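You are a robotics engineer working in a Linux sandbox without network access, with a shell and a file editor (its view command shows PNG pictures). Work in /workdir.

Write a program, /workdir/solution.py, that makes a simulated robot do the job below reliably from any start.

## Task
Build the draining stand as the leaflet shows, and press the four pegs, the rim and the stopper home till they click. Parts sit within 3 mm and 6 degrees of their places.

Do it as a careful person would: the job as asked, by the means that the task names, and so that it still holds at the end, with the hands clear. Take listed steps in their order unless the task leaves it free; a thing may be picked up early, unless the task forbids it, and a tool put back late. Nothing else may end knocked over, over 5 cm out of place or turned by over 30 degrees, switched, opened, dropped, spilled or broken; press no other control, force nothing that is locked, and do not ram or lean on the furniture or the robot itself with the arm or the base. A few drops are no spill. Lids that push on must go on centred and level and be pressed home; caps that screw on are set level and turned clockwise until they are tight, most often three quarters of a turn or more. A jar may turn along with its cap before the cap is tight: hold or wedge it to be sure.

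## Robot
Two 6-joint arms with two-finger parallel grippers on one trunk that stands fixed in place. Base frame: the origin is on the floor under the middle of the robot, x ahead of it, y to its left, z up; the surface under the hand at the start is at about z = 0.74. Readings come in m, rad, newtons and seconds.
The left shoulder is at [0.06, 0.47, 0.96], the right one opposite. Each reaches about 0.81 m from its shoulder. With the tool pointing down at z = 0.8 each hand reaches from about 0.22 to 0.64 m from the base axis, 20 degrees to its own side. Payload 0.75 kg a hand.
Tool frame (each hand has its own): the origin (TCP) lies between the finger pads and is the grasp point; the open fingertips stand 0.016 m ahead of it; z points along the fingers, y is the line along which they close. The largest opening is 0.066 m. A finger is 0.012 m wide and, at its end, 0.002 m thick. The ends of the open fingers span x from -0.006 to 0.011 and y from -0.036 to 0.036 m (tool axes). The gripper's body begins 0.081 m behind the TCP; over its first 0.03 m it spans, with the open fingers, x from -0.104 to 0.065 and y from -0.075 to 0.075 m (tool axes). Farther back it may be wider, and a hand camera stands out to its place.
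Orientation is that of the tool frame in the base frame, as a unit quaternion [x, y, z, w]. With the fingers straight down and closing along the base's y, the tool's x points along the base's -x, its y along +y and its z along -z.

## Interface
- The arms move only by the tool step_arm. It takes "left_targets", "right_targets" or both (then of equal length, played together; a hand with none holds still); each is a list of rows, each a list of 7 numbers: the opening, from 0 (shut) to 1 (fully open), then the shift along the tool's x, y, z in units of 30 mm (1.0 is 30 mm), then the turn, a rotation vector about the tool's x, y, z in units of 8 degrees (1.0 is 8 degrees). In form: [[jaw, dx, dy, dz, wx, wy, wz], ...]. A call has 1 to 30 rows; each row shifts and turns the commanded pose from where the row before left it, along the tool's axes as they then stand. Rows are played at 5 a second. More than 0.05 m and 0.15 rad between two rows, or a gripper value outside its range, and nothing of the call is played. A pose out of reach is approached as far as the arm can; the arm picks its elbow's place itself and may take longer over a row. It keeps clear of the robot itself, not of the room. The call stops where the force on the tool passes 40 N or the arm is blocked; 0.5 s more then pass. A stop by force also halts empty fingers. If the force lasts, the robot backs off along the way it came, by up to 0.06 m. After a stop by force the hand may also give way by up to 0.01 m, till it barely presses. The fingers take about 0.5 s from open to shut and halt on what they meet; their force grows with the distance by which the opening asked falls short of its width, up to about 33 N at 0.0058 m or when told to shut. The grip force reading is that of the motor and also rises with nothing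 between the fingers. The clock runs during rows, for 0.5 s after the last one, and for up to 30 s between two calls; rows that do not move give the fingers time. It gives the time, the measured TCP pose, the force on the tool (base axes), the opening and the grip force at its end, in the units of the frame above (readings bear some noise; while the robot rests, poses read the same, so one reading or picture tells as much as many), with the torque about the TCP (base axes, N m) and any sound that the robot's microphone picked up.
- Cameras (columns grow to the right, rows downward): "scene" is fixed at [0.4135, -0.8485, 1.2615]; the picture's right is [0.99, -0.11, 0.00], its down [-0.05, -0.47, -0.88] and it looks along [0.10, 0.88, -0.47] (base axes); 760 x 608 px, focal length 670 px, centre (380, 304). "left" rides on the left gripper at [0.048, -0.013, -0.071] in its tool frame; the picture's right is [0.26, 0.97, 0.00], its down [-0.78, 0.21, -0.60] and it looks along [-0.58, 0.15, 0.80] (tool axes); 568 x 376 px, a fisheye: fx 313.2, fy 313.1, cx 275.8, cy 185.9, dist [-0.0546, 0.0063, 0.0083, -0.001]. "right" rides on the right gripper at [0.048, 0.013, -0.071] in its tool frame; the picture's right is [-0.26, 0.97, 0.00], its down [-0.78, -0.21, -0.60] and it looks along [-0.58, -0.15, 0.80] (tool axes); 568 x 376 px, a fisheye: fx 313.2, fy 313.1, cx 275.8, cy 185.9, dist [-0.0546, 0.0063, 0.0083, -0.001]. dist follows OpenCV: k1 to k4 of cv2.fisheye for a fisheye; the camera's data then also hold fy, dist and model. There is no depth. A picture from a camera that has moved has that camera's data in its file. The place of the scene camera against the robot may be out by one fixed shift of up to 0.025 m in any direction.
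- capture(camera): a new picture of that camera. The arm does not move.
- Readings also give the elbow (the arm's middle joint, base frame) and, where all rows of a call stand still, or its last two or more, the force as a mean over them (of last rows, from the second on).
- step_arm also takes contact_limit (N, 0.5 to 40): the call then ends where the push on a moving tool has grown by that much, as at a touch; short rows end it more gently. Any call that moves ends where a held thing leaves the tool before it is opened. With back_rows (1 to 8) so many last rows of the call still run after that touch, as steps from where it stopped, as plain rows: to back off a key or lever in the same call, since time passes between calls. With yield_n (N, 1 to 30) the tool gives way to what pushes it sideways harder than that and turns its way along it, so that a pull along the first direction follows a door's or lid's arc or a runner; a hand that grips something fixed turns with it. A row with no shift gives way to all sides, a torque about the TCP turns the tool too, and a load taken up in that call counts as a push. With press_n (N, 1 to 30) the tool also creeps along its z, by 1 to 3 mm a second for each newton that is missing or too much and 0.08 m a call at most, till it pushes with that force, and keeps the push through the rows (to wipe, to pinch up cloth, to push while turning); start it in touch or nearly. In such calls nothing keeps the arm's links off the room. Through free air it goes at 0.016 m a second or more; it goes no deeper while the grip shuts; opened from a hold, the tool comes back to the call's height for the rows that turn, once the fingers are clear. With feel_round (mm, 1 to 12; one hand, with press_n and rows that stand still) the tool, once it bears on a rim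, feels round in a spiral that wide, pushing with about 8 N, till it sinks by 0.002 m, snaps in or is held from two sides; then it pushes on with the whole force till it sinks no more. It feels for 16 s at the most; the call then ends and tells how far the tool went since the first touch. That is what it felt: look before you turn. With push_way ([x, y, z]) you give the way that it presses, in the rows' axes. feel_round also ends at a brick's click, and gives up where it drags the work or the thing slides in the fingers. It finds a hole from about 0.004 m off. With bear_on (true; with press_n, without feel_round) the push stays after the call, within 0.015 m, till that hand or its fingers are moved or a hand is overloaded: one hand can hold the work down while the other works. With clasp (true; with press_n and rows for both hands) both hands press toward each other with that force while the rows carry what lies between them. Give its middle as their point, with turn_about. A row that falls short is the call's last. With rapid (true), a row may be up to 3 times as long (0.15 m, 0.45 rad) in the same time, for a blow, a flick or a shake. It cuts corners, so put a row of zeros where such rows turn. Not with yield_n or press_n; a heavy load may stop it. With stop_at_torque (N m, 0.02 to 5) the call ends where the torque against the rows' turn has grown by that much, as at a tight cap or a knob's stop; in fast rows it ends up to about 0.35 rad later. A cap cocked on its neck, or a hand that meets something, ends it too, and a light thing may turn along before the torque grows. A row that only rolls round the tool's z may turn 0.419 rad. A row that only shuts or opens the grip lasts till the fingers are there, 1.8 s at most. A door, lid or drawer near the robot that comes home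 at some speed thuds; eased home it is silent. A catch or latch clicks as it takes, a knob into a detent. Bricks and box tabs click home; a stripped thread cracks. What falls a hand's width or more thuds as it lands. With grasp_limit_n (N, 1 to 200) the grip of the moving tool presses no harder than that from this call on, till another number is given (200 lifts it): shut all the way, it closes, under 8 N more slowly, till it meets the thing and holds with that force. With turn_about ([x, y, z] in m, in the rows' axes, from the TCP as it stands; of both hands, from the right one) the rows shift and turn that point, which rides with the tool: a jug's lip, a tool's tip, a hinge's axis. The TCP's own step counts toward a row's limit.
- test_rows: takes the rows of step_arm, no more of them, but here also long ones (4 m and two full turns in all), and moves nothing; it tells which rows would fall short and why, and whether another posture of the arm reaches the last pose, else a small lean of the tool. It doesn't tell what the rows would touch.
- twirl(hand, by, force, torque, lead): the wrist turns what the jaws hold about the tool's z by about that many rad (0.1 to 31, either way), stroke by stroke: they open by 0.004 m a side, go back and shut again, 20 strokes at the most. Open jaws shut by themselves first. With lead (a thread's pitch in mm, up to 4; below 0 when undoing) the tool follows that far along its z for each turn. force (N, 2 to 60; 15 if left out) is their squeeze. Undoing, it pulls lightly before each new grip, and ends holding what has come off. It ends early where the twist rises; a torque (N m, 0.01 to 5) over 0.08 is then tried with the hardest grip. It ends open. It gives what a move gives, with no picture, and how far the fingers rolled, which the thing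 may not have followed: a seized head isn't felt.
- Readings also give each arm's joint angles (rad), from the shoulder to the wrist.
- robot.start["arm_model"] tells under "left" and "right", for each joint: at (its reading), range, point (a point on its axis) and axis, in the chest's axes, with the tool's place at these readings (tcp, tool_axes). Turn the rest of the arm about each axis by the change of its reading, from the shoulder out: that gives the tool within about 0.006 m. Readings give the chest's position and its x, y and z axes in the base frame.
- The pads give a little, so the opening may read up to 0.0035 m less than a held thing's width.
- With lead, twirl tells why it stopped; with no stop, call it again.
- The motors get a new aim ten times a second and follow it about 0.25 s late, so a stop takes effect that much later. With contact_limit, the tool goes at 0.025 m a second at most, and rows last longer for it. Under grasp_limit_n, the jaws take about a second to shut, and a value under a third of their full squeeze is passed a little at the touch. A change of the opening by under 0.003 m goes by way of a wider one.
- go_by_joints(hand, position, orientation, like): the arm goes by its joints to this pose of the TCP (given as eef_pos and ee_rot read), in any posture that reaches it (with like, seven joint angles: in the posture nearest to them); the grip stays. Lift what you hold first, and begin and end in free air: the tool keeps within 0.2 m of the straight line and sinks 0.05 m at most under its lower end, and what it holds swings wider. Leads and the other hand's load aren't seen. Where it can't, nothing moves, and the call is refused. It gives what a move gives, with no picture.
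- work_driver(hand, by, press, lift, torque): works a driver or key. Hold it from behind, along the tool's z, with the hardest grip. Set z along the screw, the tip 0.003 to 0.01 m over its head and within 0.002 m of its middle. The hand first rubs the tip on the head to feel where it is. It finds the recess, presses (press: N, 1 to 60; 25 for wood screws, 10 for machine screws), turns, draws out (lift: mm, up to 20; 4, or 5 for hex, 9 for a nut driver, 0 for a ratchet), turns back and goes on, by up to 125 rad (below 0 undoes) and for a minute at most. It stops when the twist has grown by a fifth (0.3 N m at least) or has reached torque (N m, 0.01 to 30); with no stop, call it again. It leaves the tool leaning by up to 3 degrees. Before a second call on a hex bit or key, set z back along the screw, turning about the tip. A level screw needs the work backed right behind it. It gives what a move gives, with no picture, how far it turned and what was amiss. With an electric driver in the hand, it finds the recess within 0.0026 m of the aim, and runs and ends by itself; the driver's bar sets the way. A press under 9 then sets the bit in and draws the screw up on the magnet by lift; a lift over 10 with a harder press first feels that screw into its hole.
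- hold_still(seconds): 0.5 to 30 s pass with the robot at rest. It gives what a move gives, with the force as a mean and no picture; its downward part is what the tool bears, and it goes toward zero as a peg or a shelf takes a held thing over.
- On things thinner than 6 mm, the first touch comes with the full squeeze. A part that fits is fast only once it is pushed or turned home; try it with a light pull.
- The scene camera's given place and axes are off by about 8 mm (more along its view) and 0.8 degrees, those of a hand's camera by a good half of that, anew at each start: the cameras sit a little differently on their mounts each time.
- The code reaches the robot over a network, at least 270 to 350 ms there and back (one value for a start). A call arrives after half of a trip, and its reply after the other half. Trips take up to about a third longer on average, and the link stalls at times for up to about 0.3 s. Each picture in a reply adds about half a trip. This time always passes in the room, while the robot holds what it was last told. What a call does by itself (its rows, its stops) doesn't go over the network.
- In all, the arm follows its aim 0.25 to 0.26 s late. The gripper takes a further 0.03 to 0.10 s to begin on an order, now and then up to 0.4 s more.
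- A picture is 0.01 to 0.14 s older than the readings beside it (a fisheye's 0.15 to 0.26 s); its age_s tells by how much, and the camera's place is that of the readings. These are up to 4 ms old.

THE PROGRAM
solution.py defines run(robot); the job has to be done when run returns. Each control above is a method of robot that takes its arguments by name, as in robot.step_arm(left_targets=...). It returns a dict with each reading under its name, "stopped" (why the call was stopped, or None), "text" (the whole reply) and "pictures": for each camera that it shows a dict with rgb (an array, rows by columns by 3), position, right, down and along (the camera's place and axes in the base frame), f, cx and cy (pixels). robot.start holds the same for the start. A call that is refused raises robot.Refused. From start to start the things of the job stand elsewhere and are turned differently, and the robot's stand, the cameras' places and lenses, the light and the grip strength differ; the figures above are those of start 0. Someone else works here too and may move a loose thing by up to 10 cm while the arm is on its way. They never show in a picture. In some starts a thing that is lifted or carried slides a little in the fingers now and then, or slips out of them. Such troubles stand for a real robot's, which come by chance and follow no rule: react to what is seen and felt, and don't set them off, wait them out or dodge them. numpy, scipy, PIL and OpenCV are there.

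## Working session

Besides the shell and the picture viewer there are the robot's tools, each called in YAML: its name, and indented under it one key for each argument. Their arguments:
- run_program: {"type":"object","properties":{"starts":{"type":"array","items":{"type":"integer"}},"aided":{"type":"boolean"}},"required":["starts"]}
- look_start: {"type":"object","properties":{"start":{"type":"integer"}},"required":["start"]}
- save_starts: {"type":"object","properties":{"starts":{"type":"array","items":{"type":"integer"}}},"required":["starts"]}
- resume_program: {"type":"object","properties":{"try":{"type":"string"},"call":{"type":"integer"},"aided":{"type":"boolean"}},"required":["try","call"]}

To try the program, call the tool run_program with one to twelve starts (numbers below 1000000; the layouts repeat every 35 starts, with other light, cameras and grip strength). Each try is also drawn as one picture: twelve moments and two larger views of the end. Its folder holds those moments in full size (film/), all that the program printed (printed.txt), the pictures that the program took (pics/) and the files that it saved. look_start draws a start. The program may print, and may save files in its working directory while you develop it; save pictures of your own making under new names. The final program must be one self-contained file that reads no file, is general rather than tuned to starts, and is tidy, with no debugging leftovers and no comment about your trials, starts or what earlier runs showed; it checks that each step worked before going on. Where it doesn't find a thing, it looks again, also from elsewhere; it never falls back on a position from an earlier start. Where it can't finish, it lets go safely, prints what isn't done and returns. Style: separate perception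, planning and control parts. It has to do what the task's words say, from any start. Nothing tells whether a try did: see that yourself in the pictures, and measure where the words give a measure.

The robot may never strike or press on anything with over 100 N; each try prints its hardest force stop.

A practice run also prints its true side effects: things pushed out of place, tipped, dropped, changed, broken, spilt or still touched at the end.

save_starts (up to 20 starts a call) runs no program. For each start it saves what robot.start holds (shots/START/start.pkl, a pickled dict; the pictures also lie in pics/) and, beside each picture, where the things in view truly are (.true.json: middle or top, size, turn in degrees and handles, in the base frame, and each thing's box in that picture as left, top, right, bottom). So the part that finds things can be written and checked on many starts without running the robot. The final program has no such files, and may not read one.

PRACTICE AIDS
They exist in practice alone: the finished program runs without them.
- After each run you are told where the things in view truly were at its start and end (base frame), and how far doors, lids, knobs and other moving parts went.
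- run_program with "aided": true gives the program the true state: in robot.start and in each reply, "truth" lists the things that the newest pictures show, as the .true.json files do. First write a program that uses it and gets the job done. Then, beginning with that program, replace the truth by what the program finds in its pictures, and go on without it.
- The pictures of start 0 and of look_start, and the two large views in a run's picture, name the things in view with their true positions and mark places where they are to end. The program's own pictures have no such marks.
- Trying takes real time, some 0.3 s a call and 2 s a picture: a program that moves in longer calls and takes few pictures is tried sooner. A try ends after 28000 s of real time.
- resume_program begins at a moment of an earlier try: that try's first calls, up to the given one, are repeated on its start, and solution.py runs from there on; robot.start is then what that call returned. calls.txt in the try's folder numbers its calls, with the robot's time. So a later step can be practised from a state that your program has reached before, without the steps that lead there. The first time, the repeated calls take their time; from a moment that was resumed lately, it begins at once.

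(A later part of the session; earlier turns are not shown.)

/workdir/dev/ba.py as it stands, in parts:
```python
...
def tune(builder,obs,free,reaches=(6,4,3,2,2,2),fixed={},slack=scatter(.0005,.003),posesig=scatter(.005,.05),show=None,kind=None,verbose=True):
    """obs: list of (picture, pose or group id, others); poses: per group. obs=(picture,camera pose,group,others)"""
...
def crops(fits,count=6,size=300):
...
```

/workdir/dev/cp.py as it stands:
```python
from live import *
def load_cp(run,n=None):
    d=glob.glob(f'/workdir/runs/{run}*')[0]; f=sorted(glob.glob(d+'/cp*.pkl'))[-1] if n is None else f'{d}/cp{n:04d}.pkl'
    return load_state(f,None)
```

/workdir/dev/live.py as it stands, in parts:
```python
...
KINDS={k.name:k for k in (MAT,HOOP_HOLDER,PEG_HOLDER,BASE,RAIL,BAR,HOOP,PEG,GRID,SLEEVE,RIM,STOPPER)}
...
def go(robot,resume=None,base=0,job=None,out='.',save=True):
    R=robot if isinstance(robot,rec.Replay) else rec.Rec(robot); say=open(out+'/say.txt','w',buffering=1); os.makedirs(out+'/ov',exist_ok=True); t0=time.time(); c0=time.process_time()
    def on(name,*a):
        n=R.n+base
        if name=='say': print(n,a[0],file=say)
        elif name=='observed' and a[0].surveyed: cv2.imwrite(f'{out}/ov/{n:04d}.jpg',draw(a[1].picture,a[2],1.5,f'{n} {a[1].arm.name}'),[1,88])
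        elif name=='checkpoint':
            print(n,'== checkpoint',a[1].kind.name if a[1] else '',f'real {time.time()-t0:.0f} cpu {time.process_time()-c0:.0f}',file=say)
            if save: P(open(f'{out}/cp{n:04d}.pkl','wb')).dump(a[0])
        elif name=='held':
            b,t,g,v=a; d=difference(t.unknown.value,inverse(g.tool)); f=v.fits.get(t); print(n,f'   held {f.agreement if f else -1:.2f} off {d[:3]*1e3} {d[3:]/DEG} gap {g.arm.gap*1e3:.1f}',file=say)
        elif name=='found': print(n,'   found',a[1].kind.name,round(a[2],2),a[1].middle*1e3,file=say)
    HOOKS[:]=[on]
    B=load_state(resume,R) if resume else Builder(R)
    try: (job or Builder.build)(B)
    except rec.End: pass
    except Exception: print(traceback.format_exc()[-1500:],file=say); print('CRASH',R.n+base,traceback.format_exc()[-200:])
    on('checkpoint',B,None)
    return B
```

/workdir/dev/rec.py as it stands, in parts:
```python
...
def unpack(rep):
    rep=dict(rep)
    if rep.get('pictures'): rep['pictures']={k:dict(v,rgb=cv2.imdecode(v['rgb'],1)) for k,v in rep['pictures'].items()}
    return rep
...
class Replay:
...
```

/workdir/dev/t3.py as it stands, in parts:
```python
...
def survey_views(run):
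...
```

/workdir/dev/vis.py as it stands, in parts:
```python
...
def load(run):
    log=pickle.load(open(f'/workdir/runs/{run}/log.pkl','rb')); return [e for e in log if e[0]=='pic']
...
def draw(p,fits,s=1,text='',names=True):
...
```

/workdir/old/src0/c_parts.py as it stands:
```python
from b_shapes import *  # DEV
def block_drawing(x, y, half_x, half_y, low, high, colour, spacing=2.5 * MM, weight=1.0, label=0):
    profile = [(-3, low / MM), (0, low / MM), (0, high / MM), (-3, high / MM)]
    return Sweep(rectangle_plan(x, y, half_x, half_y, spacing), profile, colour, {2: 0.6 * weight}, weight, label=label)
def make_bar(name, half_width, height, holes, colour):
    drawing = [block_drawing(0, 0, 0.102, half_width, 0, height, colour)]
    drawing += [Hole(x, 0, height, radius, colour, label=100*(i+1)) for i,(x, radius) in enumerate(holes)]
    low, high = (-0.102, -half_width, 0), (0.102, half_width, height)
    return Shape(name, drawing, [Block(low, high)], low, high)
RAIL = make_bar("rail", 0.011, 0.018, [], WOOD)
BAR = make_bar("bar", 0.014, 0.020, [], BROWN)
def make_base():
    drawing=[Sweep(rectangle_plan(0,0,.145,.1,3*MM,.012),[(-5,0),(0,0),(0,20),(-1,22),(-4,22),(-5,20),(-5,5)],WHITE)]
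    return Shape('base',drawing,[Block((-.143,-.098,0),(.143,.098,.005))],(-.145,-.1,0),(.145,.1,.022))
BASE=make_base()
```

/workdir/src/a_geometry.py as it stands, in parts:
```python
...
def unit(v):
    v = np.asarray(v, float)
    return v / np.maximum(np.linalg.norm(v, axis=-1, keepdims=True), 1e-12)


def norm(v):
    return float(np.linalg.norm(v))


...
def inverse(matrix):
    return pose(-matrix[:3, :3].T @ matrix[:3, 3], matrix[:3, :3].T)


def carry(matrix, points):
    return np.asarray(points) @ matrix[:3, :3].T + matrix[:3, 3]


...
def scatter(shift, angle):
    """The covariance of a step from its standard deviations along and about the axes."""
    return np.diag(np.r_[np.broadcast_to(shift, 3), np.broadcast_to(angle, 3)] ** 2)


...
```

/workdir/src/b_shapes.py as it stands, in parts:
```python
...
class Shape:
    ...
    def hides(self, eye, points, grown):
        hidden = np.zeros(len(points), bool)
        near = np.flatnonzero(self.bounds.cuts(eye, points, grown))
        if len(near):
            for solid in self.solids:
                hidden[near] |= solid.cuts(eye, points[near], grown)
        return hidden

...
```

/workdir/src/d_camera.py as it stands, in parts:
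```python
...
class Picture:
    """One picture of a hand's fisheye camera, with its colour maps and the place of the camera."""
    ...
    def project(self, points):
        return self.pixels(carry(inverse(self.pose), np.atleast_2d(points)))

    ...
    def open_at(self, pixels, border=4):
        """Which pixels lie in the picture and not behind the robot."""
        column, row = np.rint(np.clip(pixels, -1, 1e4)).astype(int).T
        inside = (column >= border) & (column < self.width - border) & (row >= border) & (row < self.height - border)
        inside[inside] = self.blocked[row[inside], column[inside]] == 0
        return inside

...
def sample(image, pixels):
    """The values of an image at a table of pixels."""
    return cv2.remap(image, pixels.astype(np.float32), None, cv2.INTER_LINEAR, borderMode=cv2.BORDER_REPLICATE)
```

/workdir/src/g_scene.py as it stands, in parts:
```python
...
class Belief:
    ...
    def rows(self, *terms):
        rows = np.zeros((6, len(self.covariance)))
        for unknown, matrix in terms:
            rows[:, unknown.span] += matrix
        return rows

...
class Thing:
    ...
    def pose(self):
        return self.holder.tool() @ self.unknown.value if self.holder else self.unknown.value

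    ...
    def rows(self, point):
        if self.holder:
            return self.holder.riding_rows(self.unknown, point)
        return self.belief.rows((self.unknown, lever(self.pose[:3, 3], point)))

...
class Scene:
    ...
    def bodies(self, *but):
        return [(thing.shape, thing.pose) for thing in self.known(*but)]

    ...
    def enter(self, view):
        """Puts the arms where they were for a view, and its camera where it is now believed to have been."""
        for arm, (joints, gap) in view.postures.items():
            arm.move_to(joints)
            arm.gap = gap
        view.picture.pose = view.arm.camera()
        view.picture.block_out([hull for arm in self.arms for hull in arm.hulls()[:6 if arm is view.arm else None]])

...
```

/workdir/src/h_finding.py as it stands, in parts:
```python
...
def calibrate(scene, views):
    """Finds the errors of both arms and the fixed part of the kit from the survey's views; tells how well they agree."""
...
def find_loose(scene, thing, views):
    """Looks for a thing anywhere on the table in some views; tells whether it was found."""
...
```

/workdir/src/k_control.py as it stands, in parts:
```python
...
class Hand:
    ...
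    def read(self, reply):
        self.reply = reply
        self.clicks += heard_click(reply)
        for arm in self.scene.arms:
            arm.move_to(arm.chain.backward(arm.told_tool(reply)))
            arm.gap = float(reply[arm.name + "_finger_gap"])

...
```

```bash
cd /workdir/dev; python3 - <<'E'
s=open('live.py').read()
s=s.replace("""        elif name=='observed' and a[0].surveyed: cv2.imwrite(f'{out}/ov/{n:04d}.jpg',draw(a[1].picture,a[2],1.5,f'{n} {a[1].arm.name}'),[1,88])""",
"""        elif name=='observed' and a[0].surveyed:
            S,v,fits=a; cv2.imwrite(f'{out}/ov/{n:04d}.jpg',draw(v.picture,fits,1.5,f'{n} {v.arm.name}'),[1,88])
            pickle.dump(dict(n=R.n,arm=v.arm.name,cam=v.picture.pose,blocked=np.packbits(v.picture.blocked),things=[(t.kind.name,t.found,t.pose,t.holder and t.holder.name,t.seat is not None,fits[t].agreement if t in fits else None,fits[t].found if t in fits else 0,fits[t].share if t in fits else 0) for t in S.things]),obs); obs.flush()""")
s=s.replace("c0=time.process_time()\n","c0=time.process_time(); obs=open(out+'/obs.pkl','wb')\n")
open('live.py','w').write(s)
E
cat > q8.py <<'E'
from cp import *
import live
live.go(rec.Replay('/workdir/runs/011_start8/log.pkl'),resume='/workdir/runs/010_start8/cp0034.pkl',base=34,out='/tmp/o',save=False)
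E
python3 q8.py; cp /tmp/o/obs.pkl ../runs/011_start8/
cat > shp.py <<'E'
from cp import *
from ba import *
import c_parts
def gather(run,index,pred=lambda t,o:True,least=25,limit=24):
    d=glob.glob(f'/workdir/runs/{run}*')[0]; L=rec.read(d+'/log.pkl'); out=[]
    for o in rec.read(d+'/obs.pkl'):
        t=o['things'][index]
        if t[1] and t[6]>least and L[o['n']][0]=='capture' and pred(t,o): out.append((t[6]/norm(o['cam'][:3,3]-t[2][:3,3]),o))
    obs=[];poses=[]
    for _,o in sorted(out,key=lambda a:-a[0])[:limit]:
        p=Picture(rec.unpack(L[o['n']][2])['pictures'][o['arm']]); p.blocked=np.unpackbits(o['blocked'])[:p.blocked.size].reshape(p.blocked.shape); t=o['things'][index]
        others=[(KINDS[u[0]].shape,u[2]) for k,u in enumerate(o['things']) if u[1] and k!=index]
        obs.append((p,o['cam'],len(poses),others)); poses.append(t[2])
    return obs,poses
def join(*gs):
    obs=[];poses=[]
    for o,p in gs: obs+=[(a,b,c+len(poses),d) for a,b,c,d in o]; poses+=p
    return obs,poses
E
cat > q9.py <<'E'
from shp import *
sig=scatter(.0005,.004); rows=[]
def T(b,g,free,**k):
    par,poses,fits=tune(b,g,free,reaches=(3,3,2,2),posesig=sig,slack=scatter(.0001,.0005),**k); rows.append(np.hstack(crops(fits,5,340)))
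T(base_shape,gather('011',0,limit=40),'half_x half_y corner wall undercut row_x rail_y bar_y stud stud_top cup_x cup_y cup cup_bore cup_top spout_x spout_y spout_bore spout_top'.split())
T(hoop_shape,join(*[gather('011',k,limit=6) for k in range(11,17)]),'half wire top'.split())
T(peg_shape,join(*[gather('011',k,limit=8,least=15) for k in range(17,21)]),'shaft cap cap_low cap_high tip length point'.split())
T(peg_holder_shape,gather('011',3,least=10),'half_x half_y height'.split())
cv2.imwrite('/workdir/v/a.jpg',np.vstack(rows)); rows=[]
T(rail_shape,join(*[gather('011',k,limit=12) for k in (9,10)]),'half_y height hole end_hole sunk'.split())
T(bar_shape,gather('011',4),'half_y height hole end_hole sunk'.split())
T(sleeve_shape,gather('011',5,lambda t,o:o['n']<330),'radius bore height first_row row_pitch spot'.split())
T(rim_shape,gather('011',6,lambda t,o:o['n']<330),'flange spigot bore shoulder height'.split())
T(stopper_shape,gather('011',8,lambda t,o:o['n']<360,least=12),'radius top height shoulder'.split())
T(grid_shape,gather('011',7),'radius ring hub bore height'.split())
cv2.imwrite('/workdir/v/b.jpg',np.vstack(rows[2:]))
E
time python3 q9.py
```

```text
CRASH 460 .name} arm was stopped: {self.reply['stopped']}")
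k_control.Setback: the right arm was stopped: stopped in row 9 (right hand): the held thing left the tool; the commanded pose is now the measured one

base_shape 40 views agree 0.97 bias 0.21 {'half_x': '145.03~0.10', 'half_y': '100.21~0.07', 'corner': '13.13~0.11', 'wall': '17.02~0.13', 'undercut': '3.12~0.91', 'row_x': '-33.22~0.14', 'rail_y': '35.35~0.45', 'bar_y': '-62.17~0.12', 'stud': '3.72~0.05', 'stud_top': '19.44~0.14', 'cup_x': '103.81~0.07', 'cup_y': '44.86~0.05', 'cup': '32.56~0.03', 'cup_bore': '28.61~0.03', 'cup_top': '19.29~0.12', 'spout_x': '103.70~0.10', 'spout_y': '-54.52~0.07', 'spout_bore': '4.07~0.03', 'spout_top': '19.23~0.15'} [428.35  20.8  752.62] [0. 0. 1.]
hoop_shape 36 views agree 0.90 bias -0.13 {'half': '34.99~0.03', 'wire': '3.89~0.03', 'top': '89.89~0.10'} [466.01 -14.49 760.02] [-0.  0.  1.]
peg_shape 32 views agree 0.72 bias -0.23 {'shaft': '6.04~0.03', 'cap': '6.95~0.04', 'cap_low': '85.18~0.14', 'cap_high': '96.79~0.16', 'tip': '3.98~0.15', 'length': '99.94~0.16', 'point': '4.98~0.69'} [363.97 115.11 788.46] [-0.    0.01  1.  ]
peg_holder_shape 24 views agree 0.38 bias -0.19 {'half_x': '25.24~0.07', 'half_y': '94.68~0.21', 'height': '21.54~0.14'} [ 583.75 -266.31  752.03] [-0.  0.  1.]
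rail_shape 24 views agree 0.88 bias 0.03 {'half_y': '11.05~0.02', 'height': '17.93~0.06', 'hole': '4.39~0.01', 'end_hole': '4.25~0.02', 'sunk': '0.88~0.03'} [497.45  57.23 783.58] [ 0. -0.  1.]
bar_shape 24 views agree 0.85 bias -0.07 {'half_y': '14.01~0.02', 'height': '19.94~0.09', 'hole': '6.28~0.01', 'end_hole': '4.32~0.03', 'sunk': '0.62~0.04'} [438.4  436.49 775.36] [0.   0.02 1.  ]
sleeve_shape 22 views agree 0.79 bias 0.00 {'radius': '28.46~0.03', 'bore': '25.36~0.03', 'height': '84.70~0.10', 'first_row': '20.82~0.11', 'row_pitch': '11.02~0.02', 'spot': '1.94~0.02'} [473.57 -85.55 758.61] [-0.01  0.    1.  ]
rim_shape 9 views agree 0.63 bias 0.03 {'flange': '28.73~0.05', 'spigot': '24.99~0.10', 'bore': '21.91~0.04', 'shoulder': '7.15~0.09', 'height': '15.20~0.06'} [ 471.1  -411.78  780.83] [ 0.03 -0.1   0.99]
stopper_shape 20 views agree 0.92 bias -0.19 {'radius': '12.02~0.05', 'top': '10.30~0.54', 'height': '19.39~0.38', 'shoulder': '17.66~0.15'} [ 397.71 -250.19  752.44] [-0.  0.  1.]
grid_shape 13 views agree 0.73 bias -0.12 {'radius': '24.41~0.05', 'ring': '20.04~0.04', 'hub': '8.87~0.05', 'bore': '4.40~0.04', 'height': '7.60~0.09'} [ 396.24 -310.21  786.8 ] [-0.01  0.01  1.  ]
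real	0m11.140s
user	0m10.765s
sys	0m0.365s
```

View /workdir/v/a.jpg

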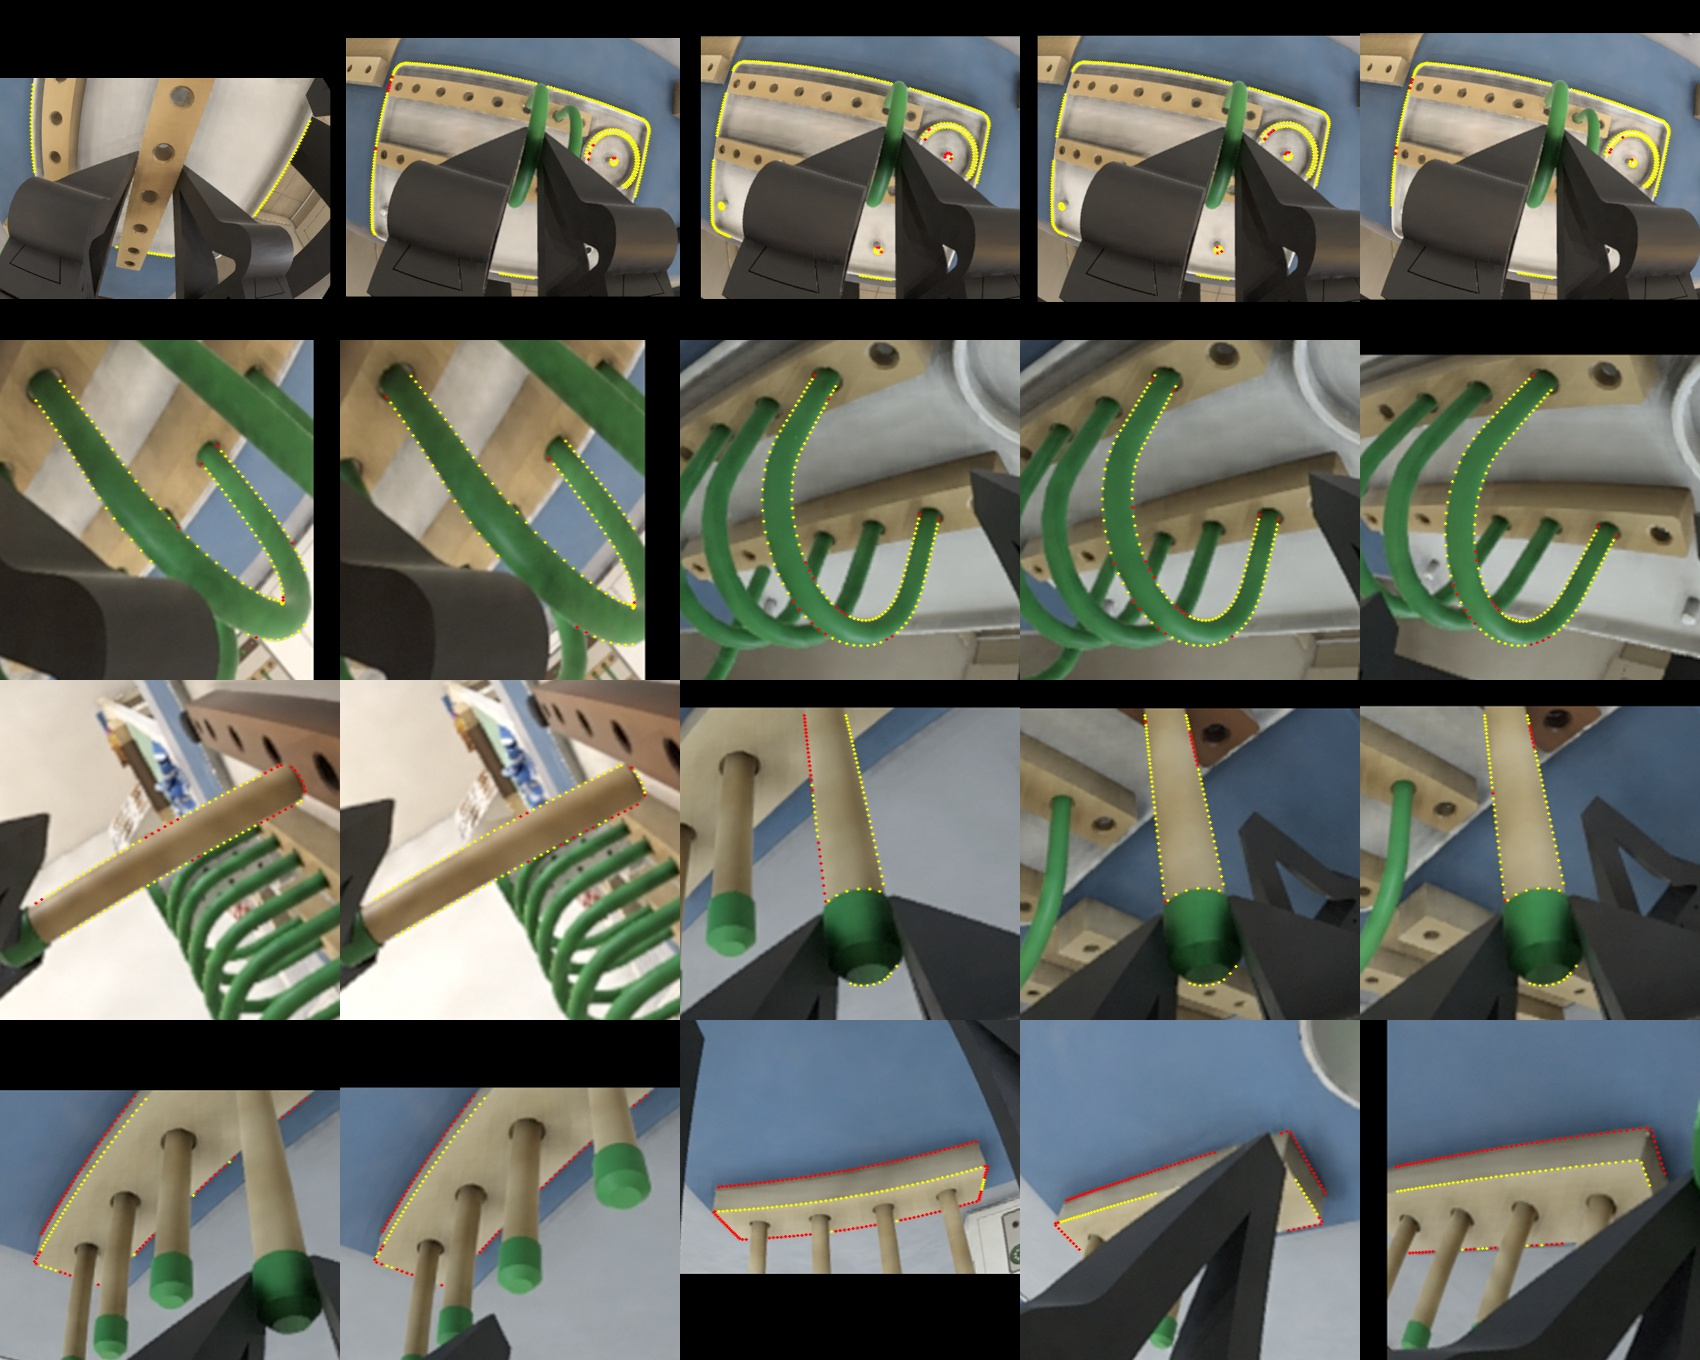

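```bash
cd /workdir/dev; cat t3.py | head -14; cat > col.py <<'E'
from t3 import *
def probe(S,v,t,pts):
    p=v.picture; P=carry(t.pose,np.array(pts)*MM); u=p.project(P); ok=p.open_at(u); eye=p.pose[:3,3]
    for sh,pl in S.bodies(t,S.mat): ok&=~sh.hides(carry(inverse(pl),eye),carry(inverse(pl),P+.003*unit(eye-P)),.003)
    if ok.sum()<3: return [np.nan]*3
    c=np.median(sample(p.smooth,u[ok][None])[0],0); l=np.log(c+6); return [l[0]-l[1],l[2]-l[1],c.max()]
G=lambda xs,ys,z:[(x,y,z) for x in xs for y in ys]
out={}
for s in sys.argv[1:]:
    S,V,truth=survey_views(f'009_start{s}'); calibrate(S,V)
    for t in[S.bar,*S.rails]: find_loose(S,t,V)
    for v in V:
        S.enter(v)
        out.setdefault((s,v.arm.name),[]).append([probe(S,v,S.base,G((-100,-50,0,50),(-40,-20,35),7)),probe(S,v,S.mat,G(np.arange(-140,141,40),np.arange(-380,381,40),0)),probe(S,v,S.peg_holder,G((-17,17),(-80,-45,0,45,80),22)),
           probe(S,v,S.hoop_holder,G((-44,44),(-72,-36,0,36,72),22)),probe(S,v,S.rails[0],G((-56,-28,0,28,56),(0,),18)),probe(S,v,S.bar,G((-44,0,44),(-5,5),20))])
pickle.dump(out,open(f'/tmp/col{sys.argv[1]}.pkl','wb'))
E
(python3 col.py 0 7 15 20 21 29 >/dev/null &  python3 col.py 24 33 6 17 28 34 >/dev/null; wait); python3 - <<'E' 2>/dev/null
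import pickle,numpy as np
np.set_printoptions(precision=2,suppress=True,linewidth=220)
o={**pickle.load(open('/tmp/col0.pkl','rb')),**pickle.load(open('/tmp/col24.pkl','rb'))}
print('base | mat | pegholder | hoopholder | rail | bar   (red,blue,max)')
for k,v in o.items():
    v=np.array(v); m=np.nanmedian(v,0); print(k[0],k[1][0],' | '.join('%5.2f %5.2f %3.0f'%tuple(x) for x in m),' sd mat',np.nanstd(v[:,1],0)[:2],'wood',np.nanstd(v[:,2 if k[1]=='right' else 3],0)[:2])
E
```

```text
from vis import *
from rec import *
import json
def survey_views(run):
    R=Replay(f'/workdir/runs/{run}/log.pkl'); S=Scene(R.start); H=Hand(R,S,S.left); V=[]; truth={}
    for nm,kw,rep in R.log[1:]:
        if nm=='capture':
            a=S.left if kw['camera']=='left' else S.right; V.append(S.view(a,unpack(rep)['pictures'][a.name]))
            for t in rep.get('truth') or []: truth[(t['name'],tuple(np.round(t['centre'],3)))]=t
            if len(V)==16: break
        else: H.read(rep)
    return S,V,list(truth.values())
NAME={'base':'draining base','rail':'plate rail','peg bar':'peg bar','hoop':'plate hoop','peg':'glass peg','grid':'drain grid','sleeve':'cutlery sleeve','rim':'sleeve rim','stopper':'stopper'}
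def compare(t,truth):
base | mat | pegholder | hoopholder | rail | bar   (red,blue,max)
0 l  0.01 -0.01 226 | -0.21  0.22 126 |  0.09 -0.21 195 |  0.12 -0.29 157 |  0.16 -0.34 189 |  0.28 -0.27 119  sd mat [0.03 0.02] wood [0.   0.01]
0 r  0.01 -0.03 226 | -0.25  0.24 138 |  0.11 -0.23 186 |  0.13 -0.30 157 |   nan   nan nan |  0.34 -0.25  94  sd mat [0.01 0.02] wood [0.01 0.02]
7 l  0.03 -0.03 215 | -0.18  0.18 109 |  0.13 -0.26 180 |  0.15 -0.34 147 |  0.16 -0.36 185 |  0.31 -0.30 106  sd mat [0.02 0.02] wood [0.02 0.01]
7 r  0.00 -0.04 226 | -0.23  0.18 136 |  0.09 -0.26 187 |  0.11 -0.35 164 |  0.14 -0.36 208 |  0.34 -0.31 109  sd mat [0.02 0.01] wood [0.01 0.03]
15 l  0.05 -0.05 239 | -0.14  0.16 105 |  0.14 -0.24 196 |  0.18 -0.35 161 |  0.22 -0.41 187 |  0.37 -0.31 118  sd mat [0.02 0.02] wood [0.   0.01]
15 r  0.07 -0.06 218 | -0.15  0.20 102 |  0.17 -0.27 187 |  0.20 -0.36 147 |  0.23 -0.38 174 |  0.42 -0.30  90  sd mat [0.03 0.03] wood [0.01 0.04]
20 l  0.02 -0.02 215 | -0.20  0.23 106 |  0.12 -0.23 178 |  0.14 -0.30 144 |  0.21 -0.38 173 |  0.32 -0.30 112  sd mat [0.02 0.02] wood [0.01 0.01]
20 r  0.00  0.07 228 | -0.24  0.33 117 |  0.12 -0.15 162 |  0.11 -0.19 150 |  0.17 -0.24 158 |  0.34 -0.19  90  sd mat [0.01 0.03] wood [0.01 0.02]
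21 l  0.01 -0.02 218 | -0.21  0.17 125 |  0.09 -0.23 192 |  0.11 -0.30 166 |  0.13 -0.34 196 |  0.31 -0.38 127  sd mat [0.02 0.02] wood [0.01 0.01]
21 r -0.03 -0.02 225 | -0.29  0.19 135 |  0.05 -0.25 189 |  0.06 -0.29 168 |  0.09 -0.32 182 |  0.31 -0.35  98  sd mat [0.01 0.02] wood [0.01 0.01]
29 l  0.00 -0.02 248 | -0.18  0.15 140 |  0.09 -0.26 212 |  0.12 -0.33 183 |  0.14 -0.40 225 |  0.32 -0.38 129  sd mat [0.02 0.01] wood [0.01 0.02]
29 r  0.02 -0.05 236 | -0.21  0.14 126 |  0.11 -0.28 202 |  0.14 -0.37 167 |  0.18 -0.43 186 |  0.39 -0.40 109  sd mat [0.03 0.02] wood [0.01 0.02]
24 l -0.01  0.00 245 | -0.22  0.19 148 |  0.06 -0.20 218 |  0.08 -0.27 179 |  0.11 -0.32 207 |  0.30 -0.32 136  sd mat [0.02 0.01] wood [0.01 0.01]
24 r -0.00 -0.01 254 | -0.26  0.19 156 |  0.07 -0.23 215 |  0.08 -0.28 183 |   nan   nan nan |  0.32 -0.38 133  sd mat [0.01 0.01] wood [0.01 0.02]
33 l  0.00 -0.00 255 | -0.16  0.15 162 |  0.09 -0.20 232 |  0.13 -0.31 198 |  0.15 -0.35 220 |  0.28 -0.31 163  sd mat [0.03 0.01] wood [0.01 0.  ]
33 r  0.05 -0.06 212 | -0.17  0.15 121 |  0.13 -0.27 189 |  0.16 -0.35 152 |  0.18 -0.34 170 |  0.38 -0.34 105  sd mat [0.01 0.01] wood [0.01 0.01]
6 l  0.04 -0.06 218 | -0.21  0.18 104 |  0.13 -0.29 182 |  0.14 -0.35 144 |  0.19 -0.44 153 |  0.34 -0.37 101  sd mat [0.02 0.01] wood [0.01 0.01]
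6 r  0.00 -0.02 208 | -0.27  0.22 134 |  0.09 -0.24 178 |  0.08 -0.27 149 |   nan   nan nan |  0.25 -0.21 106  sd mat [0.03 0.01] wood [0.   0.01]
17 l  0.01 -0.01 233 | -0.24  0.24 124 |  0.09 -0.22 186 |  0.10 -0.26 166 |  0.13 -0.31 202 |  0.32 -0.30 121  sd mat [0.02 0.01] wood [0.   0.01]
17 r -0.01 -0.01 231 | -0.28  0.25 124 |  0.09 -0.22 180 |  0.09 -0.26 159 |  0.13 -0.30 190 |  0.34 -0.30  94  sd mat [0.02 0.01] wood [0.   0.02]
28 l -0.00  0.00 255 | -0.22  0.26 144 |  0.08 -0.15 221 |  0.10 -0.23 170 |  0.13 -0.28 221 |  0.32 -0.27 132  sd mat [0.03 0.02] wood [0.   0.01]
28 r  0.03 -0.01 231 | -0.23  0.27 127 |  0.13 -0.21 183 |  0.13 -0.26 150 |  0.18 -0.31 185 |  0.36 -0.26  97  sd mat [0.03 0.03] wood [0.   0.01]
34 l -0.00 -0.04 255 | -0.19  0.17 146 |  0.09 -0.25 229 |  0.12 -0.31 182 |  0.14 -0.37 212 |  0.32 -0.36 146  sd mat [0.02 0.01] wood [0.   0.01]
34 r -0.02 -0.04 216 | -0.24  0.19 128 |  0.08 -0.26 187 |  0.09 -0.30 168 |  0.12 -0.34 174 |  0.32 -0.35 100  sd mat [0.01 0.01] wood [0.01 0.01]
```

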